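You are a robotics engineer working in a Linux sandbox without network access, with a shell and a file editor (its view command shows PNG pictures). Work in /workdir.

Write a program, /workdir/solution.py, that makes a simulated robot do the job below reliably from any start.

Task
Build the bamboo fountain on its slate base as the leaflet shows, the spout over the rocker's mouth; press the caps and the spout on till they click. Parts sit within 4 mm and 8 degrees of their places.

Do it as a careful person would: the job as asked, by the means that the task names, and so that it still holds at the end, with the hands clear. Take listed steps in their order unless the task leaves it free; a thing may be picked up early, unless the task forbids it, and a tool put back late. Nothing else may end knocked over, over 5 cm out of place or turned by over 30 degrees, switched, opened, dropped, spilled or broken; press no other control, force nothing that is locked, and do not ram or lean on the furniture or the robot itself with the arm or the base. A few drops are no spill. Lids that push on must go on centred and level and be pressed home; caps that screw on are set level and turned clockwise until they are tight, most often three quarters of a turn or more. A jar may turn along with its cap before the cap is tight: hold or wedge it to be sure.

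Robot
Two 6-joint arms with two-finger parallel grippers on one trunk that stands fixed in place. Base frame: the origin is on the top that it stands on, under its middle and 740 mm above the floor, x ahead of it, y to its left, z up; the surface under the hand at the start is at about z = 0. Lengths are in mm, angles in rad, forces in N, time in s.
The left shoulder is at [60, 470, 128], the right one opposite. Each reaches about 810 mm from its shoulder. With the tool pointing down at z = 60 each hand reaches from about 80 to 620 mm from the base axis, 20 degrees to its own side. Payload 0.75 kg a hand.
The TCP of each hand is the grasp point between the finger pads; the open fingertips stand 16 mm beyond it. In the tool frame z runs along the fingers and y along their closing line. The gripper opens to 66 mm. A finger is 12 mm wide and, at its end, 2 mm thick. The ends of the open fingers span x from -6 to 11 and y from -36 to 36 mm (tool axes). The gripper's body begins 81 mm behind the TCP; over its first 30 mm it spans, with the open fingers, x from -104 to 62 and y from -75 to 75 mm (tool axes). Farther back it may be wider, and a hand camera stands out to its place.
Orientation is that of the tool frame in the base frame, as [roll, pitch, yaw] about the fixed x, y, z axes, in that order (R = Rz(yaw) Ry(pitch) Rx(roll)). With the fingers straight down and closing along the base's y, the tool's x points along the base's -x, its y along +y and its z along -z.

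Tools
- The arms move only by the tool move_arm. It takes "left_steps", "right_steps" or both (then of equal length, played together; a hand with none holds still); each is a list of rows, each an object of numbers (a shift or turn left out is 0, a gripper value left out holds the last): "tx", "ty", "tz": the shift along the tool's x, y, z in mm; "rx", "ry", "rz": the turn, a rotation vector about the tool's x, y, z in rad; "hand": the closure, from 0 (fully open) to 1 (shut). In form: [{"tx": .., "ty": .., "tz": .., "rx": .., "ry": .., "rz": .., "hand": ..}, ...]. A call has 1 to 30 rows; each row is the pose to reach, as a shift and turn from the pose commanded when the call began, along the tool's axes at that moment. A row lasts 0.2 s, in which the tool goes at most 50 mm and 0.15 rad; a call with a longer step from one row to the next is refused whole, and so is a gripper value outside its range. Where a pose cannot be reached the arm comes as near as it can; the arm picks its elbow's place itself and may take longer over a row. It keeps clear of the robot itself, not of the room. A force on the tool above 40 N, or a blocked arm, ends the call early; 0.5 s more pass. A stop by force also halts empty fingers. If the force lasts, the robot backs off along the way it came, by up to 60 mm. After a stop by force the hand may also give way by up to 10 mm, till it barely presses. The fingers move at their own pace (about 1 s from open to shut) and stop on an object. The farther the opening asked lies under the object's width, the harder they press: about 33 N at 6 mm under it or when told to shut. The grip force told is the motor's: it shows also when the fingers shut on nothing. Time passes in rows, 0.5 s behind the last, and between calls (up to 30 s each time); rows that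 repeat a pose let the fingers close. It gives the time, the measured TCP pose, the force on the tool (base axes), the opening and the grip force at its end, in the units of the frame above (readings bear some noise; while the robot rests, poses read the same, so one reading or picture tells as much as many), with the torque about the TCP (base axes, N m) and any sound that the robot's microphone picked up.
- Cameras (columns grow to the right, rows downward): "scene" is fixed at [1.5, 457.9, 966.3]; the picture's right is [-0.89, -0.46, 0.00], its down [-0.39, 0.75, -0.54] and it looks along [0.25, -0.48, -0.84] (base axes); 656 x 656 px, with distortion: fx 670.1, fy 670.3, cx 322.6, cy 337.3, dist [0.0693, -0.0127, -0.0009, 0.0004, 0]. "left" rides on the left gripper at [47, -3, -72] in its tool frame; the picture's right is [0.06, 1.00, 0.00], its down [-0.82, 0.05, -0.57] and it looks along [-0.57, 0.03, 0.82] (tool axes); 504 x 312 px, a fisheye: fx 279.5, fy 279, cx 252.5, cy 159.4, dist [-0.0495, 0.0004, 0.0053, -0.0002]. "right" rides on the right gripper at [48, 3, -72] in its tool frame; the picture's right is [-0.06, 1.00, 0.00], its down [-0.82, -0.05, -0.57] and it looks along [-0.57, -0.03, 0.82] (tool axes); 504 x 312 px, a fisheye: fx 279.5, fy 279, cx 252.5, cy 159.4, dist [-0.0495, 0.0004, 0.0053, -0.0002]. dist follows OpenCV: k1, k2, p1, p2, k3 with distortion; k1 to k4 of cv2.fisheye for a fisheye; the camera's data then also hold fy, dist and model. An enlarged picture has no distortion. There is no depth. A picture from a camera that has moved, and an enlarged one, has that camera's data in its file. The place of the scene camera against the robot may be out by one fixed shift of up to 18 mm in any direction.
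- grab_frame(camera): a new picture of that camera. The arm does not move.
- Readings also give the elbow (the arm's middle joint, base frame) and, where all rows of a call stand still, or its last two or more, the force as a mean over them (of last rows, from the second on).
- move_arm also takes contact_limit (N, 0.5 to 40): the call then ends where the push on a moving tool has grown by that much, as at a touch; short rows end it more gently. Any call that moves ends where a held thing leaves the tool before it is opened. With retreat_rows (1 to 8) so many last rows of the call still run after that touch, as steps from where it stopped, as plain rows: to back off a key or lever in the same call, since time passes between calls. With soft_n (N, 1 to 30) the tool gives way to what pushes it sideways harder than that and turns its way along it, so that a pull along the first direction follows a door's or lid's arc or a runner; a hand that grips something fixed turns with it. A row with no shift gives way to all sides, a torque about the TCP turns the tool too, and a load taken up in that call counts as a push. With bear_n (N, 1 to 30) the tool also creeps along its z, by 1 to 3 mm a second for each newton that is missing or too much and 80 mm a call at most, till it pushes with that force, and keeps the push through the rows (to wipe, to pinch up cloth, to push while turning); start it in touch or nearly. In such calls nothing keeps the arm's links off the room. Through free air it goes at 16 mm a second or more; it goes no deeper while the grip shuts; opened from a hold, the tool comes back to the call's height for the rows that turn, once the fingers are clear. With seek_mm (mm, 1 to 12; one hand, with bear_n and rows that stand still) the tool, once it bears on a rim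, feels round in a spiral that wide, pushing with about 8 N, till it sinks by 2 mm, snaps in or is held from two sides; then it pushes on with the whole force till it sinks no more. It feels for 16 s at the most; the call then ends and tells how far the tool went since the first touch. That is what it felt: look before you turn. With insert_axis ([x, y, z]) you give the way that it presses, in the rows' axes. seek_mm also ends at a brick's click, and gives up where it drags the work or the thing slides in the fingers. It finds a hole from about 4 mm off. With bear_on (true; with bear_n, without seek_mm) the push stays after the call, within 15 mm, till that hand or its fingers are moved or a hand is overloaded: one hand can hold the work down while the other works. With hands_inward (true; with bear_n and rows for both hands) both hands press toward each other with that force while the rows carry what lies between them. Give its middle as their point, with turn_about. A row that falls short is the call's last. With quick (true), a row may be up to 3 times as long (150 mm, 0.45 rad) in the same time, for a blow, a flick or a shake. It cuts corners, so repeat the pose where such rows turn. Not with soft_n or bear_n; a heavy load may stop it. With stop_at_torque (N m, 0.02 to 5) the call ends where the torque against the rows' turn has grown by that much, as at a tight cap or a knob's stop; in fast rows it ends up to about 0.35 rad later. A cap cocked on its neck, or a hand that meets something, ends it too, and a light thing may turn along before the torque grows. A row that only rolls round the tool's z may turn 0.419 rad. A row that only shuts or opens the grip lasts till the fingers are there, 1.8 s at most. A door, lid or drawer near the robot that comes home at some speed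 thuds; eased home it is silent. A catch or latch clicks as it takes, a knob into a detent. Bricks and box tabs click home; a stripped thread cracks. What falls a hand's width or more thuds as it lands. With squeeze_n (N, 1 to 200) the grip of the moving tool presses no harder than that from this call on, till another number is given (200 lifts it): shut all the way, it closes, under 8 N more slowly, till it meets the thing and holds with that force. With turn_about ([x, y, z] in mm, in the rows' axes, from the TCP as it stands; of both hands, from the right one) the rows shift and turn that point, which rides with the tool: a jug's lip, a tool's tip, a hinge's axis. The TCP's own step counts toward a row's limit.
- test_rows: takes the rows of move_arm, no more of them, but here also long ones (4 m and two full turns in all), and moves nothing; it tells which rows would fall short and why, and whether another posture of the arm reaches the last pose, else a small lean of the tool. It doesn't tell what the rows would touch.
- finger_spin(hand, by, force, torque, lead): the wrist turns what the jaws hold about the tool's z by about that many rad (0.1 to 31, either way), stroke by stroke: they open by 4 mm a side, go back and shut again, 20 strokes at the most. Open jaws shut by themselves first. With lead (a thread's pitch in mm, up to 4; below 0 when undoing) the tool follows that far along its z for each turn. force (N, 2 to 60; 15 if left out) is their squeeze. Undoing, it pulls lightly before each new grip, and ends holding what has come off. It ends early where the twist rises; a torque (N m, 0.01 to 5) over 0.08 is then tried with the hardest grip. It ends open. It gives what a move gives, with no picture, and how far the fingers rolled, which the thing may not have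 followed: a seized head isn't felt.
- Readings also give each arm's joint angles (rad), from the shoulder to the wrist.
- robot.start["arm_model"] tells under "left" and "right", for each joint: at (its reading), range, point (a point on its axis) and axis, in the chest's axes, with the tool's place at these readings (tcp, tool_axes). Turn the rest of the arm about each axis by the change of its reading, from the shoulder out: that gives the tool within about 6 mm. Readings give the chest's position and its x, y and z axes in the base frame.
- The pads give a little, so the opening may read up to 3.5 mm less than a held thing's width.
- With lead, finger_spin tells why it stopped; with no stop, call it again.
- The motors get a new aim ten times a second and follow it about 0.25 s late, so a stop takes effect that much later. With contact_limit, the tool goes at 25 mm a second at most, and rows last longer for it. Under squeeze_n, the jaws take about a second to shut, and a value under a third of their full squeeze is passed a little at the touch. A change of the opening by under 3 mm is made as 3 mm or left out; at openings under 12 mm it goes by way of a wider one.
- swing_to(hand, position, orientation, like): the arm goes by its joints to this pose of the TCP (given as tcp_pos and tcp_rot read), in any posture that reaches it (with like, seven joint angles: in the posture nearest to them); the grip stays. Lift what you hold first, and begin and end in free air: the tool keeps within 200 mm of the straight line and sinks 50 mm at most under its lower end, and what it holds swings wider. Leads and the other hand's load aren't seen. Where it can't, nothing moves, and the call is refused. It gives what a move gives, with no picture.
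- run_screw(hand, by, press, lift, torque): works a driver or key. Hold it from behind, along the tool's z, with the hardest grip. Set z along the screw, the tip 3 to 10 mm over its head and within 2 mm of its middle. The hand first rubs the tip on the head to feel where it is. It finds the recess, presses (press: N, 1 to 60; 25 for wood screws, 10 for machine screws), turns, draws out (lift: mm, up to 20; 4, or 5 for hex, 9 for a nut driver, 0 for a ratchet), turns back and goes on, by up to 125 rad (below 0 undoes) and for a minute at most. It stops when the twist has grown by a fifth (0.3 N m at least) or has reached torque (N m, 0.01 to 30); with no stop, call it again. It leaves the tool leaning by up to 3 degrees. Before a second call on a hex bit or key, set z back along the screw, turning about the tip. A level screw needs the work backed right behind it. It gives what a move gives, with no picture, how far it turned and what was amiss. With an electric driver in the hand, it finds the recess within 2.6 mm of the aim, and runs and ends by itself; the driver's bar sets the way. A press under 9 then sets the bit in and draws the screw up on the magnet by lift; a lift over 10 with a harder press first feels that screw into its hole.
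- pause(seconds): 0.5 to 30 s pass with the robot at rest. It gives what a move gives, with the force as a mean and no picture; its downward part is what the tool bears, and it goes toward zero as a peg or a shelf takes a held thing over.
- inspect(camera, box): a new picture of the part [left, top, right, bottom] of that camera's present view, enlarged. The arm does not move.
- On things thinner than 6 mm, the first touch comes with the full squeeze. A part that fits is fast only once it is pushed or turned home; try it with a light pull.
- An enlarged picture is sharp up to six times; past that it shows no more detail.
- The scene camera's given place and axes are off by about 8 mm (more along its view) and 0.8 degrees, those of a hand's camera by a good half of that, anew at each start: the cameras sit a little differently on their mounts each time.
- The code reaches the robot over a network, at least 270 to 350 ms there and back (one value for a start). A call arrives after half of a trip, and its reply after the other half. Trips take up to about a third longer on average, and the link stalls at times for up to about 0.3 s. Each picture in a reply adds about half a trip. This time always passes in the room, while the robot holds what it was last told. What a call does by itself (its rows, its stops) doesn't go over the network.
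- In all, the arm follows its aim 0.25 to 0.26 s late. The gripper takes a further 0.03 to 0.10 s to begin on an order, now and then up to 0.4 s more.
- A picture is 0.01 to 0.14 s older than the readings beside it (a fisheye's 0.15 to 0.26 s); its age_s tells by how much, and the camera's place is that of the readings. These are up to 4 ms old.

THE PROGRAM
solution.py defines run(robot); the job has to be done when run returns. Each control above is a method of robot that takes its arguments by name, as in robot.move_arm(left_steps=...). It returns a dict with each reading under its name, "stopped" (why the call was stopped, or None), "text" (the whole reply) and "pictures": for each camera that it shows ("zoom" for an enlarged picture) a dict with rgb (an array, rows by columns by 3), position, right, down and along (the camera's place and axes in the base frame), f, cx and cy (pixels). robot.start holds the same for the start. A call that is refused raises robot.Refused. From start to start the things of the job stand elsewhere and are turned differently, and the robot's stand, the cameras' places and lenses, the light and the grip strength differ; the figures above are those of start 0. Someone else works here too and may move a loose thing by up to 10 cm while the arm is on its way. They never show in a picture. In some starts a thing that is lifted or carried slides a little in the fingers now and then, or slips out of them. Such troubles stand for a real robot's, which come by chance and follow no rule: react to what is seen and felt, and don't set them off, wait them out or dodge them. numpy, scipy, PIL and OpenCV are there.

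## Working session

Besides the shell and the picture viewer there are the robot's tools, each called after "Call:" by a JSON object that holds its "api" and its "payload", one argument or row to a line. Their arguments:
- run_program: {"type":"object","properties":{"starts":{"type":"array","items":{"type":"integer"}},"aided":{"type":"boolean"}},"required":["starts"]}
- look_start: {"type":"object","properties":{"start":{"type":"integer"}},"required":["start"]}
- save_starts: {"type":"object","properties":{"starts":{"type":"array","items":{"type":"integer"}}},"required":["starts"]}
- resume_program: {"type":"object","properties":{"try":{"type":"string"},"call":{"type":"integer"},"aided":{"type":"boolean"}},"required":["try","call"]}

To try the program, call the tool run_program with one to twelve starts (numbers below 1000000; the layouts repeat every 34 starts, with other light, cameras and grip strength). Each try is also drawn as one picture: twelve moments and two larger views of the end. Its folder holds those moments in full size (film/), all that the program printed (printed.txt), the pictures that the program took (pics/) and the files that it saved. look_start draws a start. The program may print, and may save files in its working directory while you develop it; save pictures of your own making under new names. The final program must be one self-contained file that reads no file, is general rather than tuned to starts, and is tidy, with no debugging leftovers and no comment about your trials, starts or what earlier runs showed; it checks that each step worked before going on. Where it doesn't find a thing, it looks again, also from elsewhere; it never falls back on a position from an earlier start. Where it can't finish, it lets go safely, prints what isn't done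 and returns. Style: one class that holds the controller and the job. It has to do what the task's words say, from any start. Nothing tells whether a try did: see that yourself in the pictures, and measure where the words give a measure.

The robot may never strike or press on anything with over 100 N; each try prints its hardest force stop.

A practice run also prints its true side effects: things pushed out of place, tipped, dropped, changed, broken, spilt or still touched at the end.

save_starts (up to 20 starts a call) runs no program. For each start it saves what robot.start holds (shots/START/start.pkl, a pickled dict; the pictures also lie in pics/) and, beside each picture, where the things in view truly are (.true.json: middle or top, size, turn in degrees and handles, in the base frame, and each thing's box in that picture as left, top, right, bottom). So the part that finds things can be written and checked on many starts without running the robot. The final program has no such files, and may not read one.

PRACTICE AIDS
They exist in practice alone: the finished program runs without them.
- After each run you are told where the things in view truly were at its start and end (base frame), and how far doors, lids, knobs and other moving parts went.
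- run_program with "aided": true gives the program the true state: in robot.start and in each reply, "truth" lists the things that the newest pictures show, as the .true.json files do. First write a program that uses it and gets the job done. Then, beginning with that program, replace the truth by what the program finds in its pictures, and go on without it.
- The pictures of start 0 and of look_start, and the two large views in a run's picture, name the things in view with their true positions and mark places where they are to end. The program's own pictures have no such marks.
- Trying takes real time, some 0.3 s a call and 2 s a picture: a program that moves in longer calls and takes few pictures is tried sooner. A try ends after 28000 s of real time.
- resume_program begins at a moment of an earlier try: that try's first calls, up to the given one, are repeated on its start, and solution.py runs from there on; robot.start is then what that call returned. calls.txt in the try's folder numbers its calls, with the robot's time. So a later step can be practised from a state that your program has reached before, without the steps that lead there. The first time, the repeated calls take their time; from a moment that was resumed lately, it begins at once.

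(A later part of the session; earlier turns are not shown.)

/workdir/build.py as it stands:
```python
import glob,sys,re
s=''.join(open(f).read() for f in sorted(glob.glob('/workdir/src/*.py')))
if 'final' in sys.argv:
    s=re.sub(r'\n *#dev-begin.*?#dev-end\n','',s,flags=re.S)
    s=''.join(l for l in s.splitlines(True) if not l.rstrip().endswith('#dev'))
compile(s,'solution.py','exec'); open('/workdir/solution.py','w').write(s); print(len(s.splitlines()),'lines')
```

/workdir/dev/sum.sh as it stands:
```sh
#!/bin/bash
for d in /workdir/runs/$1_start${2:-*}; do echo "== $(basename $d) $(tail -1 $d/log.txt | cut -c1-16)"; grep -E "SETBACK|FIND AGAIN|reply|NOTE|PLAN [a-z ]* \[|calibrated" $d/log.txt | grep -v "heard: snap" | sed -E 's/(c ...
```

```bash
cd /workdir && cat src/g_find.py src/h_plan.py
```

```text
    # ------------------------------------------------------------ finding things

    def level_at(self, kind, spot, rest):
        """Height of what a thing would rest on at a spot; an upright cane there stands in a hole."""
        for thing in self.things:
            if (thing.kind is BASE or thing.kind is HOLDER) and (np.abs(apply(inv(thing.T), spot)) < thing.kind.form.half)[:2].all():
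                return CANE_FOOT if is_cane(kind) and rest[2, 2] > 0.9 else SLAB
        return 0.0

    def on_table(self, spot):
        return spot is not None and -60 < spot[0] < 820 and self.table_ends[0] - 120 < spot[1] < self.table_ends[1] + 120

    def proposals(self, views, kinds):
        """Likely (kind, pose) pairs for the unexplained patches of colour in some views, the largest first."""
        found, tried = [], []
        for view, colour in itertools.product(views, sorted({kind.form.colour for kind in kinds})):
            for blob in blobs(view, colour, self.standing()):
                spot = on_level(view, blob.middle, 20)
                if not self.on_table(spot):
                    continue
                area = blob.area * (apply(inv(view.camera), spot)[2] / view.f) ** 2
                if any(view.arm is arm and colour == other and np.linalg.norm(spot - place) < 3 for arm, other, place in tried):
                    continue
                tried.append((view.arm, colour, spot))
                covers = [cover for kind in kinds if kind.form.colour == colour and 0.3 < area / kind.form.volume ** (2 / 3) < 14
                          for cover in self.covers(view, blob, kind)]
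                covers.sort(key=lambda cover: -cover[0])
                found += [cover for cover in covers[:5] if cover[0] > 0.75 * covers[0][0]]
        return [cover[1:] for cover in sorted(found, key=lambda cover: -cover[0])]

    def covers(self, view, blob, kind):
        """The best-covering poses of a kind over a blob, for each way that it can lie."""
        for rest in kind.rests + kind.tumbles:
            upright = abs(rest[2, 2]) > 0.99
            count = 24 if kind is SPOUT else 1 if upright and not kind.turns else 12
            height = apply(rest, kind.form.centre)[2]
            level = self.level_at(kind, on_level(view, blob.middle, height + SLAB / 2), rest)
            spot = on_level(view, blob.middle, height + level) - height * Z
            area, share, T = max((best_cover(view, blob, kind.form, pose(spot) @ spin(k * np.pi / 12) @ rest) for k in range(count)),
                                 key=lambda cover: cover[0])
            if share > 0.25:
                yield area, kind, T
                if count == 12 and not (upright and kind.turns == 2):
                    yield area, kind, nudged(T, [0, 0, 0, 0, 0, np.pi], apply(T, kind.form.centre))

    def cane_guesses(self, views, kinds):
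        """Canes in those holes of the holder and the base over which the views show bamboo."""
        feet = [thing.T @ pose([*hole, CANE_FOOT]) for thing in self.things
                for hole in (CANE_HOLES if thing.kind is BASE else HOLDER_HOLES if thing.kind is HOLDER else ())]
        canes = [kind for kind in kinds if is_cane(kind)]
        for T in feet if canes else ():
            shown, fill = np.array([filled(view, view.camera, CANES[-1].form, T, self.standing()) for view in views]).T
            if shown @ fill > 0.3 * shown.sum():
                yield from ((kind, T) for kind in canes)

    def examine(self, kind, T, views, itself=None, reaches=(9, 5, 3, 2), loose=False):
        """Fits a resting thing to views, and judges how well they bear it out."""
        form, others = kind.form, self.standing(itself)
        middle = apply(T, form.centre)
        shares = [(filled(view, view.camera, form, T, others)[0], view) for view in views]
        shares = [(share * min(view.f / np.linalg.norm(view.camera[:3, 3] - middle), 1.3), view) for share, view in shares if share > 0.25]
        views = []
        for _, view in sorted(shares, key=lambda pair: -pair[0]):
            if len(views) < 4 and all(angle_between(view.camera[:3, 3] - middle, other.camera[:3, 3] - middle) > 0.2 for other in views):
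                views.append(view)
        if not views:
            return Bag(kind=kind, T=T, fill=0, match=0, shown=0, worth=0, sure=False)
        spread = spread_of([12, 12, 12, 0.3, 0.3, 0.3] if loose else [12, 12, 1, 0.02, 0.02, 0.25], [1.2] * 3 * len(views))
        axis = T[:3, :3] @ kind.axis
        if kind is POST:
            spread[3:6, 3:6] += 0.1 * np.outer(axis, axis)
        elif is_cane(kind) or kind is SPOUT or kind is ROCKER:
            spread[3:6, 3:6] += 0.01 * np.eye(3)

        def poses(x):
            moved = nudged(T, x[:6], middle)
            return [(pose(shift) @ view.camera, moved) for view, shift in zip(views, x[6:].reshape(-1, 3))]

        result = fit([(view, form, others) for view in views], poses, spread, reaches)
        shown, fill = np.array([filled(view, camera, form, moved, others)
                                for view, (camera, moved) in zip(views, result.poses)]).T
        fill = shown @ fill / (shown.sum() + 1e-9)
        match = np.average([line.match for line in result.lines], weights=[line.seen + 1e-9 for line in result.lines])
        return Bag(kind=kind, T=result.poses[0][1], fill=fill, match=match, shown=shown.sum(), views=views, result=result,
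                   worth=form.volume ** 0.5 * max(2 * fill - 1, 0.01) * match ** 2 * min(shown.sum(), 1.5) ** 0.3,
                   sure=convincing(match, fill) and shown.sum() > 0.45)

    def recognise(self, kinds, views, loose=False):
        """Adds those of the wanted kinds that the views show to the known things; gives the kinds still missing."""
        missing = list(kinds)
        for _ in range(4):
            guesses = []
            wanted = list({kind.name: kind for kind in missing}.values())
            for kind, T in [*self.cane_guesses(views, wanted), *self.proposals(views, wanted)]:
                if not any(kind is other and alike(kind, T, U, 7, 0.3) for other, U in guesses):
                    guesses.append((kind, T))
            findings = sorted((self.examine(kind, T, views, loose=loose) for kind, T in guesses), key=lambda finding: -finding.worth)
            self.dev_findings(findings)  #dev
            count = len(missing)
            for finding in findings:
                kind = finding.kind
                if not finding.sure or not any(kind is other for other in missing):
                    continue
                if clearance(apply(finding.T, kind.form.filling), 0, [(form, T, 0) for form, T, _ in self.standing()], 1) < -4 \
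                        and not self.in_hole(kind, finding.T):
                    continue
                if self.examine(kind, finding.T, views, reaches=(2,)).sure:
                    self.things.append(Bag(kind=kind, T=finding.T, built=False))
                    missing.pop([kind is other for other in missing].index(True))
                    self.dev_found(finding)  #dev
            if len(missing) in (0, count):
                break
        return missing

    def in_hole(self, kind, T):
        """Whether an upright thing overlaps nothing but the board that it is stuck in."""
        points = apply(T, kind.form.filling)
        points = points[points[:, 2] > SLAB]
        return T[2, 2] > 0.9 and len(points) > 50 and clearance(points, 0, self.standing(), 1) > -3

    def scene_views(self, spots):
        """Enlarged views of the scene camera that cover some spots on the table."""
        low, high = spots.min(0), spots.max(0)
        counts = np.maximum(np.ceil((high - low)[:2] / 390), 1)
        size = (high - low)[:2] / counts
        tiles = [block(low[0] + size[0] * np.array([i, i + 0.5, i + 1]), low[1] + size[1] * np.array([j, j + 0.5, j + 1]), (0, 70))
                 for i in range(int(counts[0])) for j in range(int(counts[1]))]
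        return [view for view in (self.look(None, tile, 25) for tile in tiles) if view]

    def hand_views(self, spots, most):
        """Views of the hand cameras from above that cover as many of some spots as they can."""
        views, unseen = [], np.ones(len(spots), bool)
        for arm in self.arms:
            own = spots[:, 1] * np.sign(arm.shoulder[1]) > -40
            moved = False
            for _ in range(most):
                wanted = spots[unseen & own] + (SLAB + 3) * Z
                if len(wanted) < 0.03 * len(spots) + 1:
                    break
                screens = self.standing() + self.fixtures()

                def gain(q):
                    camera = self.camera(arm, q)
                    local = apply(inv(camera), wanted)
                    inside = (np.abs(local[:, :2]).max(1) < 0.62 * local[:, 2]) & (local[:, 2] < 520)
                    return (~hidden(wanted[inside], camera[:3, 3], screens + self.arm_bodies(arm, q, SPAN))).sum()

                arm.trim = np.eye(4)
                choices = sorted((q for target in self.random.choice(wanted, 8)
                                  for q in self.viewpoints(arm, target, (300, 430), (0.8, 1.55), 5)), key=gain)[::-1]
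                if not choices or gain(choices[0]) < 0.015 * len(spots) or not self.go_to_any(arm, choices[:5]):
                    break
                views.append(self.look(arm, apply(self.camera(arm), oblong(300, 300, 200))))
                inner = Bag(**dict(vars(views[-1]), f=1.15 * views[-1].f))
                unseen &= ~visible(inner, views[-1].camera, spots + (SLAB + 3) * Z, screens)[1]
                moved = True
            if moved:
                self.watch(arm, apply(self.base.T, oblong(240, 120, 40)))
        return views

    def holder_views(self):
        """Views from both sides of the holder, whose canes may hide each other."""
        views = []
        for holder in [thing for thing in self.things if thing.kind is HOLDER]:
            target = apply(holder.T, 50 * Z)
            arm = min(self.arms, key=lambda arm: np.linalg.norm(arm.shoulder - target))
            choices = self.viewpoints(arm, target, (260, 380), (0.6, 1.1), 40)
            choices.sort(key=lambda q: self.tool(arm, q)[:3, 3] @ holder.T[:3, 1])
            for side in (choices[:5], choices[:-6:-1]):
                if self.go_to_any(arm, side):
                    views.append(self.look(arm, target[None], 130))
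        return [view for view in views if view]

    def search(self, kinds, near=None):
        """Looks for things, first round where they were last known to be, then all over the table.

        In the last round they need not lie flat. Gives the kinds that were not found."""
        spots = self.table_spots()
        areas = [spots] * 3 if near is None else [spots[np.linalg.norm((spots - near)[:, :2], axis=1) < 170]] * 2 + [spots] * 2
        views = []
        for number, area in enumerate(areas, 1):
            if kinds and len(area):
                views = views[-20:] + self.hand_views(area, 6 if len(area) > 100 else 2) + self.scene_views(area)
                if kinds[0] is HOLDER and not self.recognise(kinds[:1], views):
                    kinds, views = kinds[1:], views + self.holder_views()
                self.dev_dump(kinds, views)  #dev
                kinds = self.recognise(kinds, views, number == len(areas))
        return kinds

    def survey(self):
        self.learn_table()
        self.wake()
        self.find_base()
        self.find_leaflet()
        for arm in self.arms:
            self.calibrate(arm)
            if self.follow_base() or len(arm.sights) < 5:
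                arm.sights, arm.errors, arm.spread = [], 0 * arm.errors, spread_of(ARM_ERRORS)
                self.calibrate(arm)
            if len(arm.sights) < 5:
                raise Setback(f"the {arm.side} hand's camera does not find the base")
        self.search([HOLDER] + [step.kind for step in self.steps])
        self.floor = 0

    def find_leaflet(self):
        """Finds the leaflet's board, which stands behind the base, so that the arms keep clear of it."""
        view = self.look(None, block((450, 850), (-450, 0, 450), (0, 280)) + self.base.T[1, 3] * Y, 0)
        results = [fit([(view, LEAFLET.form, ())], lambda x, T=T: [(view.camera, T @ twist(x))],
                       spread_of([60, 60, 1, 0.003, 0.003, 0.2]), (60, 40, 25, 15, 8, 5))
                   for T in (pose(self.base.T[:3, 3] + [x, y, 0]) for x in (200, 270) for y in (-150, -75, 0, 75, 150))]
        best = max(results, key=lambda result: result.lines[0].match * result.lines[0].seen)
        self.dev_show("leaflet", [view], best)  #dev
        if best.lines[0].match > 0.25:
            self.things.append(Bag(kind=LEAFLET, T=best.poses[0][1], built=False))

    # ------------------------------------------------------------ planning

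    def goal_of(self, step):
        return self.base.T @ step.seat

    def loose_parts(self):
        return [thing for thing in self.things if thing.kind.holds and not thing.built]

    def built_before(self, kind):
        """The parts that will have been added by the time that a kind's turn comes, as obstacles."""
        last = max(index for index, step in enumerate(self.steps) if step.kind is kind)
        return [(step.kind.form, self.goal_of(step), 0) for step in self.steps[:last] if not step.part]

    def reach_costs(self, arm, tools, lift):
        """Costs of gripping or letting go at many tool poses, by the arm's postures there and on the ways out."""
        costs = np.full(tools.shape[:-2], np.inf)
        palm_height = (tools[..., 2, :3] @ PALM.points.T).min(-1) + tools[..., 2, 3]
        usable = (tools[..., 2, 2] < 0.05) & (np.abs(tools[..., 2, 1]) < 0.4) & (palm_height > 7)
        tools = tools[usable]
        postures = self.rough_postures(arm, np.array([tools, backed(tools, STANDOFF), raised(tools, lift)]))
        costs[usable] = ((awkwardness(postures).T * [0.6, 0.2, 0.3]).sum(1)
                         + 0.35 * np.arccos(np.clip(-tools[:, 2, 2], -1, 1)) ** 2 + 10 * tools[:, 2, 1] ** 2)
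        return costs

    def room_at(self, arm, tool, width, lift, obstacles):
        """The cost of what is in the way of a grip at a tool pose, and the opening to come and go with."""
        best, q = (np.inf, SPAN), self.posture(arm, tool)
        openings = [(min(width + extra, SPAN), cost) for extra, cost in ((18, 0), (9, 0.7))
                    if q is not None and self.gap(arm, q, min(width + extra, SPAN), obstacles, 1) > -0.3]
        ways = [raised(tool, 7), backed(tool, 20), backed(tool, 45), backed(tool, STANDOFF), raised(tool, lift / 2), raised(tool, lift)]
        postures = [self.posture(arm, way) for way in ways if openings]
        for opening, cost in openings if all(p is not None for p in postures) else ():
            if cost < best[0]:
                least = min(self.gap(arm, p, span, obstacles, 6) for p, span in zip(postures, [opening] * 3 + [SPAN, width, width]))
                if least > 0:
                    cost += (6 - least) ** 2 / 14 + (20 - self.plinth_room(arm, q, opening)) ** 2 / 150
                    best = min(best, (cost, opening))
        return best

    def place(self, kind, holds, T, entry, obstacles, jitter=0.02):
        """A pose of a part with the cost of each hand's each hold on it; what is in the way is added on demand."""
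        poses = variants(kind, T)
        tools = poses[None] @ np.array([hold.tool for hold in holds])[:, None]
        costs = np.array([self.reach_costs(arm, tools, entry + 25) for arm in self.arms])
        costs += np.array([[hold.cost / 2] for hold in holds]) + self.random.uniform(0, jitter, costs.shape)
        costs = costs.reshape(-1, len(poses))
        return Bag(holds=holds, entry=entry, obstacles=obstacles, poses=poses, costs=costs, best=costs.min(1), openings={}, asked={})

    def checked(self, place, choice, ask=False):
        """Whether the cheapest way to use a hand and hold at a place has been checked for room; if not, it is now."""
        key = (choice, place.costs[choice].argmin())
        if np.isinf(place.best[choice]) or key in (place.asked if ask else place.openings):
            return True
        arm, hold = self.arms[choice // len(place.holds)], place.holds[choice % len(place.holds)]
        tool = place.poses[key[1]] @ hold.tool
        if ask:
            place.asked[key] = cost = 0 if self.allowed(arm, tool, place.openings[key]) else np.inf
        else:
            cost, place.openings[key] = self.room_at(arm, tool, hold.width, place.entry + 25, place.obstacles)
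        place.costs[key] += cost
        place.best[choice] = place.costs[choice].min()
        return False

    def stops(self, part, goal, room, count):
        """Poses in which a part can be put down to be gripped anew, each with the depth that it goes in."""
        kind, others = part.kind, self.standing(part) + self.fixtures()
        seats = [(self.goal_of(step), step.entry) for step in self.steps
                 if step.kind is kind is POST or is_cane(step.kind) and is_cane(kind)]
        found = [(T, entry) for T, entry in seats if goal is not None and not alike(kind, T, goal, 5, 1)
                 and clearance(apply(T, [30 * Z]), 0, self.standing(self.base), 12) >= 12]
        for _ in range(20 * count):
            spot = self.random.uniform([90, self.table_ends[0] + 130, 0], [580, self.table_ends[1] - 90, 0])
            roll = self.random.uniform(0, np.pi) * (kind is POST)
            T = pose(spot) @ spin(self.random.uniform(0, 2 * np.pi)) @ self.random.choice(kind.rests) @ spin(roll)
            if len(found) < count and clearance(apply(T, kind.skin[::3]), 0, others, room) >= room:
                found.append((T, 0))
        return found

    def cheapest_chain(self, places, ends, bound=np.inf):
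        """The cheapest chain of carries from the first of some places to one of the ends:
        its cost, and the choice of hand and hold and the place for its first carry."""
        while True:
            table = np.array([place.best for place in places], np.float32)
            left = np.where(ends, 0, np.inf).astype(np.float32)
            for _ in range(min(len(places) - 1, 5)):
                putting = table + left[:, None]
                taking = table + putting.min(0)
                left = np.minimum(left, taking.min(1) + CARRY_COST)
            if not taking[0].min() < bound:
                return np.inf, None, None
            links, at = [], 0
            while not ends[at]:
                choice = taking[at].argmin()
                links += [(places[at], choice), (places[at := putting[:, choice].argmin()], choice)]
            if all(self.checked(*link, ask) for ask in (False, True) for link in [links[-1], *links]):
                return taking[0].min(), links[1][1], links[1][0]

    def plan(self, part, step):
        """The next carry of a part: toward its goal if it is the step's, by way of stops where need be; else just aside."""
        kind, obstacles, jitter = part.kind, self.obstacles(part), 0.02 + 0.3 * step.setbacks
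        holds = kind.holds + [Bag(tool=inv(arm.grip), width=arm.width + 1.5, cost=0) for arm in self.arms if arm.held]
        for arm in self.arms:
            arm.trim = np.eye(4)
        source = self.place(kind, holds, part.T, 15, obstacles, jitter)
        for index, arm in enumerate(self.arms):
            if arm.held:
                source.best[:] = np.where(np.arange(len(source.best)) == (index + 1) * len(holds) - 1, 0, np.inf)
                source.openings = source.asked = dict.fromkeys(np.ndindex(source.costs.shape))
        goal = self.goal_of(step) if kind is step.kind else None
        best, targets = (np.inf, None, None), []
        if goal is not None:
            targets = [self.place(kind, holds, goal, step.entry, obstacles, jitter)]
            best = self.cheapest_chain([source, *targets], [False, True])
        stops = []
        for room, count in ((60, 60 * len(kind.rests)), (25, 150 * len(kind.rests))):
            if best[0] > (CARRY_COST + 0.5 if not stops else 4 * CARRY_COST):
                for place, choice in itertools.product([source, *targets], range(len(source.best))):
                    while not self.checked(place, choice):
                        pass
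                around = obstacles if targets else obstacles + self.built_before(kind)
                stops += [self.place(kind, holds, T, entry, around, jitter) for T, entry in self.stops(part, goal, room, count)]
                ends = [False] + [True] * len(targets) + [not targets] * len(stops)
                best = min(best, self.cheapest_chain([source, *targets, *stops], ends, best[0]), key=lambda chain: chain[0])
        cost, choice, end = best
        if np.isinf(cost):
            return None
        arm, hold = self.arms[choice // len(holds)], holds[choice % len(holds)]
        take, put = (place.costs[choice].argmin() for place in (source, end))
        self.dev("PLAN", kind.name, arm.side, "final" if targets and end is targets[0] else end.poses[put][:3, 3].round(), "cost", cost, "pad", apply(hold.tool, PAD), "z", (source.poses[take] @ hold.tool)[:3, 2], (end.poses[put] @ hold.tool)[:3, 2], source.openings[choice, take], end.openings[choice, put])  #dev
        return Bag(part=part, arm=arm, hold=hold, start=source.poses[take], take_opening=source.openings[choice, take],
                   end=end.poses[put], put_opening=end.openings[choice, put], entry=end.entry,
                   final=any(end is target for target in targets))

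    def taking_cost(self, part, obstacles):
        place = self.place(part.kind, part.kind.holds, part.T, 15, obstacles)
        while not self.checked(place, place.best.argmin()):
            pass
        return place.best.min()

    def hindrance(self):
        """A loose part that lies on the base, or that the growing fountain would put out of reach."""
        fixed = self.obstacles(*self.loose_parts())
        for part in self.loose_parts():
            room, later = beside(self.base, part), self.built_before(part.kind)
            if later and (room < -5 or room < 120
                          and self.taking_cost(part, fixed + later) > max(self.taking_cost(part, fixed) + 1, 3)):
                return part
        return None
```

```bash
cd /workdir && dev/sum.sh 014 7; dev/sum.sh 014 16; dev/sum.sh 014 17 400
```

```text
== 014_start7 [1715.6 c 169] E
[ 106.4 c   7] calibrated left [2, 6, 1, 3, 4, 5, 1, 2, 6, 1, 2]
[ 209.5 c  11] calibrated right [25, 2, 11, 7, 1, 3, 1, 2, 4, 3, 3]
[ 440.5 c  53] PLAN post left [609. 465.  14.] cost 0.65
[ 724.6 c  75] PLAN rail left [180.  49.   0.] cost 2.65
[1233.0 c 118] SETBACK the rocker has shifted in the fingers
[1239.2 c 119] PLAN rocker right [ 333. -466.   15.] cost 3.42
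[1311.4 c 130] SETBACK the rocker has shifted in the fingers
[1318.0 c 131] PLAN rocker right [160. -61.  15.] cost 3.6
[1394.6 c 138] SETBACK the rocker has shifted in the fingers
[1400.7 c 140] PLAN rocker right [ 274. -429.   15.] cost 3.55
[1478.8 c 146] SETBACK the rocker has shifted in the fingers
[1484.1 c 148] PLAN rocker right [163. -68.  15.] cost 4.17
[1597.5 c 160] SETBACK the rocker has shifted in the fingers
[1603.8 c 161] PLAN rocker right [ 459. -441.   15.] cost 4.89
[1676.3 c 168] SETBACK the rocker has shifted in the fingers
[1686.5 c 169] PLAN rocker right [ 377. -429.   15.] cost 0.43
== 014_start16 [2008.9 c 295] E
[  92.2 c   7] calibrated left [1, 1, 4, 6, 7, 1, 2, 2, 4, 5, 4]
[ 169.7 c  11] calibrated right [0, 1, 2, 3, 1, 1, 13, 2, 7, 5, 0]
[ 456.4 c  55] SETBACK the short cane does not go in
[ 965.4 c  92] PLAN post left [424. 395.  14.] cost 4.33
[1024.1 c 102] PLAN post left [ 87. 228.  14.] cost 6.66
[1044.7 c 112] PLAN post left [365. 597.  14.] cost 6.81
[1094.3 c 118] SETBACK the post has shifted in the fingers
[1105.2 c 124] PLAN post left [170. 300.  14.] cost 7.24
[1136.3 c 138] PLAN post right [267.  46.   7.] cost 3.92
[1161.0 c 147] PLAN post right [267.  46.   7.] cost 4.34
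[1194.6 c 152] SETBACK the post has shifted in the fingers
[1201.8 c 159] PLAN post right [126. 294.  14.] cost 7.68
[1237.2 c 172] PLAN post right [267.  46.   7.] cost 4.76
[1289.4 c 180] SETBACK the post has shifted in the fingers
[1296.8 c 186] PLAN post right [ 581. -266.   14.] cost 6.7
[1331.8 c 191] SETBACK the post has shifted in the fingers
[1337.7 c 198] PLAN post right [267.  46.   7.] cost 4.32
[1560.5 c 236] FIND AGAIN ['rocker'] [ 395.067 -263.242   15.875]
[1625.9 c 242] SETBACK the rocker has shifted in the fingers
[1631.9 c 243] PLAN rocker right [ 303. -235.   15.] cost 3.13
[1700.7 c 255] SETBACK the rocker has shifted in the fingers
[1707.1 c 256] PLAN rocker right [ 443. -406.   15.] cost 4.43
[1773.0 c 267] SETBACK the rocker has shifted in the fingers
[1779.5 c 268] PLAN rocker right [ 441. -341.   15.] cost 3.79
[1847.5 c 276] SETBACK the rocker has shifted in the fingers
[1853.5 c 277] PLAN rocker right [ 533. -417.   15.] cost 3.31
[1942.3 c 289] SETBACK the rocker has shifted in the fingers
[1966.5 c 293] SETBACK the rocker has shifted in the fingers
[1975.9 c 294] PLAN rocker right [ 549. -462.   15.] cost 1.47
== 014_start17 [ 315.7 c  17] E
[ 125.0 c   7] calibrated left [2, 2, 1, 10, 31, 1, 4, 5, 1, 5, 8]
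[ 234.2 c  11] calibrated right [1, 4, 3, 3, 3, 2, 2, 2, 1, 3, 36]
[ 307.9 c  17]    reply: left None ["left hand out of reach, approached as far as the arm can: row 16 (row 16: the arm can't take that pose from this posture; short by 18.0 mm and 0.105 rad)"] [ 0.808 -0.689  1.18  -1.045  1.56  -1.161]
```

```bash
cd /workdir && awk -F'[][ ]+' '$2>1000 && $2<1245' runs/014_start7/log.txt | cut -c1-420; echo; tail -5 runs/014_start17/log.txt | cut -c1-300; tail -4 runs/014_start17/moves.txt | cut -c1-500
```

```text
[1003.5 c  94]   v075 locate stone 0.00/0 0.87/88 1.00/85 1.00/136 strain 1.63
[1003.5 c  94]     moved [1.034 0.608 1.145] [-0.449  1.636  2.28 ] trim [-0.252 -0.262 -0.621] fill [0.    0.871 1.   ] match 0.91
[1003.5 c  94] RESULT stone [101.945   0.524  16.153] [1.658 0.03 ] False
[1003.5 c  94] PLAN bowl right final cost 0.09 pad [ 0.  0. 23.] z [ 0.117  0.238 -0.964] [ 0.224  0.13  -0.966] 66.0 66.0
[1014.5 c  95]   v076 locate bowl 1.00/1 0.92/276 0.99/327 0.00/0 strain 1.42
[1014.5 c  95]     moved [ 0.307 -0.526  0.286] [-0.348  0.176 -0.38 ] trim [-0.455 -0.533 -0.712] fill [0.    0.706 0.862] match 0.95
[1014.5 c  95]     board slate base 0.87 0.93 [1.176 0.001]
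[1014.5 c  95]     board holder 1.0 0.97 [0.782 0.003]
[1023.0 c  95]   gripped bowl 54.2 of 56 33.2 [[-1.6, -1.0, -1.1], [-1.0, -0.3, -0.5]]
[1030.0 c  96]   v077 load bowl 1.00/27 0.96/237 0.98/281 0.92/215 strain 1.33
[1030.0 c  96]     grip [-0.445 -0.169  0.133] [ 0.154  0.05  -0.007] trim [-0.333  0.398  0.203] [ 0.024  0.012 -0.001] tip [0.159 0.435 0.191] match 0.96
[1037.0 c  96]   v078 load bowl 0.97/29 0.98/239 0.99/282 0.92/181 strain 1.27
[1037.0 c  96]     grip [-0.036 -0.038  0.027] [-0.02   0.125  0.   ] trim [ 0.272 -0.058  0.342] [ 0.081 -0.119  0.042] tip [ 0.349 -0.043  0.322] match 0.98
[1037.0 c  96]     align [ 0.14  -0.382  0.445] 0.21 [[-1.6, -0.3, -8.6], [-1.6, -0.7, -4.6], [-0.7, 1.1, -1.4], [0.2, 0.3, -0.1]]
[1044.0 c  96]     lower [(9.0, 0.4, -0.8, 7.3, 1.4), (5.0, 1.3, 0.2, 7.0, -1.3), (1.0, 1.4, 1.3, 6.8, 6.1), (-3.0, 1.3, 1.5, 6.5, 10.7)]
[1049.4 c  96]   v079 load bowl 1.00/27 0.97/240 0.98/281 0.90/189 strain 1.24
[1049.4 c  96]     grip [ 0.007 -0.038 -0.122] [-0.072 -0.119 -0.134] trim [ 0.39  -0.052  0.093] [-0.062 -0.04  -0.026] tip [ 0.434 -0.103  0.209] match 0.97
[1049.4 c  96]     align [-0.012  0.682  1.106] 0.17 [[-0.1, 0.4, -6.2], [0.2, -1.2, -1.6], [0.4, -0.8, -0.9]]
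[1056.3 c  96]     lower [(9.0, 0.5, -0.1, 10.0, 0.7), (5.0, 0.8, 0.7, 7.2, 2.1), (1.0, 0.2, -0.1, 2.1, 2.2), (-3.0, 0.6, 0.9, 1.7, 2.6)]
[1056.3 c  97]   v080 load bowl 1.00/17 0.99/194 1.00/276 0.91/155 strain 1.59
[1056.3 c  97]     grip [0.288 0.583 0.237] [0.049 0.07  0.059] trim [ 0.054 -0.901 -1.167] [-0.139  0.081 -0.071] tip [-0.491 -0.608 -1.467] match 0.98
[1063.7 c  97]   v081 locate bowl 0.99/137 0.99/250 0.98/329 0.93/140 strain 1.67
[1063.7 c  97]     moved [ 0.084 -0.314  0.096] [0.016 0.008 1.31 ] trim [-0.656  0.726  1.329] fill [0.866 0.617 0.803] match 0.98
[1063.7 c  97] RESULT bowl [-77.69    0.081  15.096] [0.339 0.   ] False
[1063.7 c  97] PLAN post left final cost 1.02 pad [ 0.  0. 72.] z [ 0.32  -0.628 -0.709] [ 0.707  0.002 -0.707] 46 46
[1076.6 c  98]   v082 locate post 0.97/216 0.92/179 0.93/221 0.84/125 strain 2.66
[1076.6 c  98]     moved [-0.028  0.366  0.496] [0.021 0.216 0.207] trim [-0.89  -1.819 -1.829] fill [0.932 0.796 0.934] match 0.93
[1076.6 c  98]     board slate base 0.78 0.93 [1.102 0.001]
[1076.6 c  99]     board holder 1.0 0.98 [0.964 0.002]
[1084.6 c  99]   gripped post 26.6 of 28 33.0 [[-0.2, -1.7, 1.4], [0.1, -0.5, -0.5]]
[1095.6 c  99]   v083 load post 0.99/137 0.88/139 0.94/181 0.99/167 strain 1.86
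[1095.6 c  99]     grip [0.706 0.149 0.421] [ 1.579 -0.181 -1.936] trim [-0.18   0.038 -1.31 ] [-0.051 -0.051 -0.136] tip [ 0.441 -0.518 -1.101] match 0.93
[1099.0 c 100]   v084 load post 0.99/135 0.91/138 0.95/187 0.98/153 strain 1.67
[1099.0 c 100]     grip [-0.284 -0.115  0.071] [ 0.025 -0.084 -0.084] trim [-0.145  0.099  0.573] [-0.04  -0.058 -0.117] tip [-0.321  0.101  0.33 ] match 0.94
[1099.0 c 100]     align [-0.107  0.041  2.409] 0.4 [[-0.2, 0.1, -2.1]]
[1108.5 c 100]     lower [(17.0, -0.5, -0.4, 16.1, 3.2), (13.0, -0.8, 0.4, 13.2, 3.4), (9.0, -0.5, 0.6, 9.3, 2.4), (2.0, 0.2, -0.6, 3.5, 3.1), (-2.0, 0.5, -0.0, -0.1, 4.4), (-3.0, 0.0, -0.8, 0.3, 5.7)]
[1108.5 c 100]   v085 load post 1.00/118 0.89/139 0.97/161 0.97/130 strain 1.61
[1108.5 c 100]     grip [-0.077  0.094  0.187] [ 0.052 -0.051 -0.054] trim [0.142 0.157 0.796] [-0.138 -0.034  0.168] tip [ 0.2   -0.093  0.615] match 0.94
[1115.9 c 100]   v086 locate post 0.99/177 0.96/190 0.93/201 0.99/185 strain 1.52
[1115.9 c 100]     moved [ 0.342 -0.451  0.412] [-0.279  0.091  0.146] trim [ 0.016 -0.268 -0.172] fill [0.956 0.872 0.882] match 0.95
[1115.9 c 100] RESULT post [ 5.703 36.259  7.412] [0.7   0.006] False
[1115.9 c 101] PLAN post left final cost 1.08 pad [ 0.  0. 72.] z [ 0.537  0.464 -0.704] [ 0.613 -0.352 -0.707] 46 46
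[1128.9 c 103]   v087 locate post 0.69/45 0.82/174 0.65/204 0.00/0 strain 2.53
[1128.9 c 103]     moved [-1.794 -1.617  0.277] [-4.702 -4.138  0.087] trim [-1.603 -1.184 -2.148] fill [0.32  0.955 0.874] match 0.72
[1128.9 c 103]     board slate base 0.71 0.92 [1.232 0.001]
[1128.9 c 103]     board holder 1.0 0.95 [0.51  0.002]
[1139.5 c 103]   gripped post 26.2 of 28 33.6 [[1.3, -1.2, 0.5], [0.9, 1.1, -0.0], [0.9, -0.4, 0.4]]
[1153.4 c 106]   v088 load post 0.71/161 0.74/128 0.80/190 0.99/245 strain 1.73
[1153.4 c 106]     grip [-0.877  0.16   1.061] [ 2.838 -0.204 -3.315] trim [-0.023  0.059 -0.216] [-0.093 -0.21   0.055] tip [-0.177 -0.545 -1.549] match 0.74
[1160.4 c 108]   v089 load post 0.71/164 0.73/131 0.76/191 0.99/221 strain 1.42
[1160.4 c 108]     grip [-0.064  0.234  0.246] [-0.794  0.104  0.72 ] trim [ 0.312  0.442 -0.264] [0.067 0.057 0.055] tip [ 0.289  0.155 -0.496] match 0.72
[1160.4 c 108]     align [ 0.421 -0.255  1.519] 1.07 [[-2.7, -0.4, -4.6], [-0.1, 0.4, -2.0]]
[1171.9 c 108]     lower [(17.0, 0.5, -1.1, 18.7, 0.5), (13.0, 0.6, -0.0, 13.6, 2.5), (9.0, -0.4, 0.1, 9.5, 3.6), (2.0, 0.3, 1.2, 1.6, 2.9), (-2.0, 1.1, -2.0, 1.9, 4.2), (-3.0, 0.8, -2.2, 1.3, 3.2)]
[1171.9 c 110]   v090 load post 0.82/145 0.74/128 0.82/164 0.98/176 strain 1.73
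[1171.9 c 110]     grip [ 0.156 -0.194  0.11 ] [ 0.344 -0.621 -0.731] trim [-0.238 -0.093  0.342] [-0.156 -0.185  0.012] tip [-0.581 -0.108  0.417] match 0.79
[1181.7 c 112]   v091 locate post 0.85/178 0.79/182 0.86/197 0.99/261 strain 2.08
[1181.7 c 112]     moved [ 0.252 -1.676  1.593] [-0.221  0.02   3.248] trim [ 0.467  0.228 -0.034] fill [0.912 0.937 0.768] match 0.83
[1181.7 c 112] RESULT post [  6.875 -35.766   8.594] [2.326 0.057] False
[1181.7 c 112] PLAN rocker right final cost 0.26 pad [32.  0.  1.] z [-0.005  0.01  -1.   ] [-0.001  0.247 -0.969] 48 48
[1200.1 c 113]   v092 locate rocker 1.00/183 0.90/217 0.88/396 0.00/0 strain 3.0
[1200.1 c 113]     moved [0.699 0.084 0.016] [-1.023 -0.068 -0.264] trim [ 0.43  -0.249 -0.185] fill [0.988 0.702 0.934] match 0.91
[1200.1 c 114]     board slate base 0.55 0.92 [1.918 0.002]
[1200.1 c 114]     board holder 1.0 0.95 [0.533 0.002]
[1208.8 c 114]   gripped rocker 28.7 of 30 33.3 [[0.2, -0.5, -0.6], [0.2, -1.0, -1.6]]
[1216.0 c 115]   v093 load rocker 0.00/0 0.91/221 0.87/325 1.00/38 strain 1.43
[1216.0 c 115]     grip [ 0.706 -0.324 -1.501] [-0.943  1.01   0.1  ] trim [-0.159 -0.35   0.127] [ 0.211 -0.018 -0.144] tip [-0.298 -0.047  2.422] match 0.88
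[1226.3 c 117]   v094 load rocker 0.00/0 0.82/193 0.88/309 1.00/38 strain 1.64
[1226.3 c 117]     grip [-0.464  0.222 -0.11 ] [ 4.208 10.774 -0.311] trim [0.477 0.241 0.01 ] [0.027 0.002 0.062] tip [ 0.759 -1.824  5.797] match 0.85
[1226.3 c 117]     align [ 0.535 -2.032  7.02 ] 11.67 [[-1.4, -0.2, -9.8], [-0.7, -1.5, -3.5], [-0.9, -1.3, -3.4], [-1.0, -1.2, -2.9], [-0.4, -0.6, -2.6], [0.2, 0.2, -1.2]]
[1233.0 c 118]   v095 load rocker 1.00/47 0.83/195 0.85/287 1.00/40 strain 2.07
[1233.0 c 118]     grip [0.216 0.256 0.099] [ 5.552 11.461 -1.639] trim [-0.188 -0.726  0.566] [ 0.177 -0.036 -0.133] tip [-0.281 -2.236  6.585] match 0.85
[1233.0 c 118] SETBACK the rocker has shifted in the fingers
[1239.2 c 119] PLAN rocker right [ 333. -466.   15.] cost 3.42 pad [31.429 -0.191  1.051] z [ 0.058 -0.    -0.998] [-0.369  0.194 -0.909] None 48.2

[ 234.2 c  11]   v024 sight 0.92/1499 strain 0.05
[ 234.2 c  11] calibrated right [1, 4, 3, 3, 3, 2, 2, 2, 1, 3, 36] [ -0.01    0.      0.      0.013  -0.026   0.008   0.     -0.     -0.     -0.001   0.003   0.    -16.881 -15.941   1.682  -0.003   0.003   3.199  -1.758  -3.144   0.      0.002   0.001]
[ 245.0 c  12] follow_base 0 0.96 [-0.119 -0.03   0.     0.    -0.    -0.   ]
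[ 307.9 c  17]    reply: left None ["left hand out of reach, approached as far as the arm can: row 16 (row 16: the arm can't take that pose from this posture; short by 18.0 mm and 0.105 rad)"] [ 0.808 -0.689  1.18  -1.045  1.56  -1.161]
[ 315.7 c  17] END ['short cane', 'medium cane', 'long cane', 'longest cane', 'rail', 'column', 'collar', 'stone', 'bowl', 'post', 'post', 'rocker', 'cap', 'cap', 'spout']
303.7 left follow/go_to_any/watch 30 0 2.35797 -0.82503 0.5224 1.06182 1.33141 1.09352 2.36 -0.831 0.517 1.072 1.333 1.101 1.20057 -0.88344 0.7873 -0.45271 1.46662 -0.46363 1.203 -0.887 0.78 -0.445 1.475 -0.457 0.00017 -0.00272 0.00031 -0.00055 0.00054 -0.00152 -1.93687 -0.0847 0.78075 2.64875 2.00439 -0.72597 0.0 -3.6 9.9 65.9
307.9 left follow/go_to_any/watch 30 0 1.20057 -0.88344 0.7873 -0.45271 1.46662 -0.46363 1.203 -0.887 0.78 -0.445 1.475 -0.457 0.19268 -0.32319 1.79517 -1.18385 1.51203 -1.88517 0.808 -0.689 1.18 -1.045 1.56 -1.161 0.00017 -0.00272 0.00031 -0.00055 0.00054 -0.00152 -2.27051 -0.67565 1.17999 1.82813 1.9702 -2.09286 -0.7 -0.3 5.2 65.9
311.9 left follow/go_to_any/leave 15 0 0.80817 -0.68901 1.17606 -1.05002 1.55375 -1.16252 0.808 -0.689 1.18 -1.045 1.56 -1.161 0.05979 -0.46084 1.79096 -0.43462 1.86273 -1.13805 0.084 -0.449 1.796 -0.438 1.861 -1.117 0.00017 -0.00272 0.00031 -0.00055 0.00054 -0.00152 0.0822 -0.4496 1.79613 -0.43653 1.85982 -1.11799 1.0 0.9 3.8 65.9
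315.7 right follow/go_to_any/leave 14 0 2.28622 -0.36053 2.10556 -0.85754 1.91881 0.40565 2.279 -0.356 2.105 -0.852 1.915 0.408 0.86184 -0.12288 1.71195 -0.40238 1.92758 -0.51073 0.874 -0.117 1.724 -0.401 1.929 -0.504 0.0005 -0.00115 0.00217 0.00132 -0.00126 -0.00038 0.87421 -0.1174 1.72583 -0.40076 1.92863 -0.50339 -5.0 -3.4 -2.5 65.9
```

```bash
cd /workdir/dev && cat show.py && python show.py 014_7 1 1900 87 89 91 && cat rec.py
```

```text
from util import *
# show.py run cols size n1 n2 ...
run,cols,size=sys.argv[1:4]
d=glob.glob(f'/workdir/runs/{run.replace("_","_start")}')[0]
sheet([cv2.imread(glob.glob(f'{d}/v{int(n):03d}_*')[0])[:,:,::-1] for n in sys.argv[4:]],int(cols),size=int(size) or None,gain=1.15)
from util import *
import os,time,json
os.system('python /workdir/build.py >/dev/null') if 'nobuild' not in sys.argv else 0
G={}; exec(compile(open('/workdir/solution.py').read(),'/workdir/solution.py','exec'),G); globals().update({k:v for k,v in G.items() if k[0]!='_'})
KINDS={k.name:k for k in CANES+[POST,ROCKER,SPOUT,COLUMN,COLLAR,CAP,BOWL,STONE,RAIL,BASE,HOLDER,LEAFLET]}
def restore(state):
    b=FountainBuilder.__new__(FountainBuilder); vars(b).update(state[0]); b.reply={'time_s':0}
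    b.things=[Bag(**dict(t,kind=KINDS[t['kind']])) for t in state[1]]; b.base=b.things[0]; b.dev=b.dev_fit=b.dev_show=b.dev_findings=b.dev_found=lambda *a:None
    b.steps=leaflet_steps(); b.suspects=[]
    return b
def mkviews(d,vs):
    pics=sorted(glob.glob(d+'/pics/*_zoom.png'),key=lambda p:int(os.path.basename(p).split('_')[0])); views=[]
    forms=[PLINTH, MAST, UPPER_LINK, LOWER_LINK, WRIST, PALM, FINGERTIP, FINGER_ROOT]
    for v in vs:
        v=dict(v)
        if 'number' in v: v['rgb']=cv2.imread(pics[v['number']-1])[:,:,::-1].copy(); v['robot']=[(forms[i],T,m) for i,T,m in v['robot']]
        else: v['rgb']=cv2.imdecode(v['rgb'],1)
        views.append(make_view(v,v['camera'],v['balance'],v['robot'])); views[-1].arm=v['arm']
    return views
def get(f):
    state,kinds,vs=pickle.load(open(f,'rb'))
    return restore(state),[KINDS[k] for k in kinds],mkviews(os.path.dirname(f),vs)
def fits(d):
    f=open(d+'/fits.pkl','rb')
    while True:
        try: yield pickle.load(f)
        except EOFError: return
def drawn(v,things=()):
    im=v.rgb.copy()
    for c,L in (((255,255,0),v.robot),((255,0,255),[(t.kind.form,inv(v.camera)@t.T,0) for t in things])):
      for f,T,m in L:
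        for s in f.solids:
            P=apply(T,s.points)
            if P[:,2].min()>10: cv2.polylines(im,[cv2.convexHull(project(v,P).round().astype(np.int32))],True,c,1)
    return im
def desc(f): return '%-13s'%f.kind.name+str(np.round(apply(f.T,f.kind.form.centre)))+str(np.round(f.T[:3,2],2))+' fill %.2f match %.2f shown %.1f worth %.0f'%(f.fill,f.match,f.shown,f.worth)
if __name__=='__main__':
    b,kinds,views=get(sys.argv[1]); F=[]
    b.dev_findings=F.append; b.dev_found=lambda f:print('FOUND',desc(f))
    import cProfile,pstats; p=cProfile.Profile(); p.enable()
    b.recognise([k for k in kinds if not k.holds],views); print([k.name for k in b.recognise([k for k in kinds if k.holds],views)])
    p.disable()
    if 'prof' in sys.argv: pstats.Stats(p).sort_stats('tottime').print_stats(8)
    for f in [f for L in F for f in L if any(a in f.kind.name for a in sys.argv[2:])][:12]: print(desc(f))
    sheet([drawn(v,b.things) for v in views][:24],6,size=330)
```

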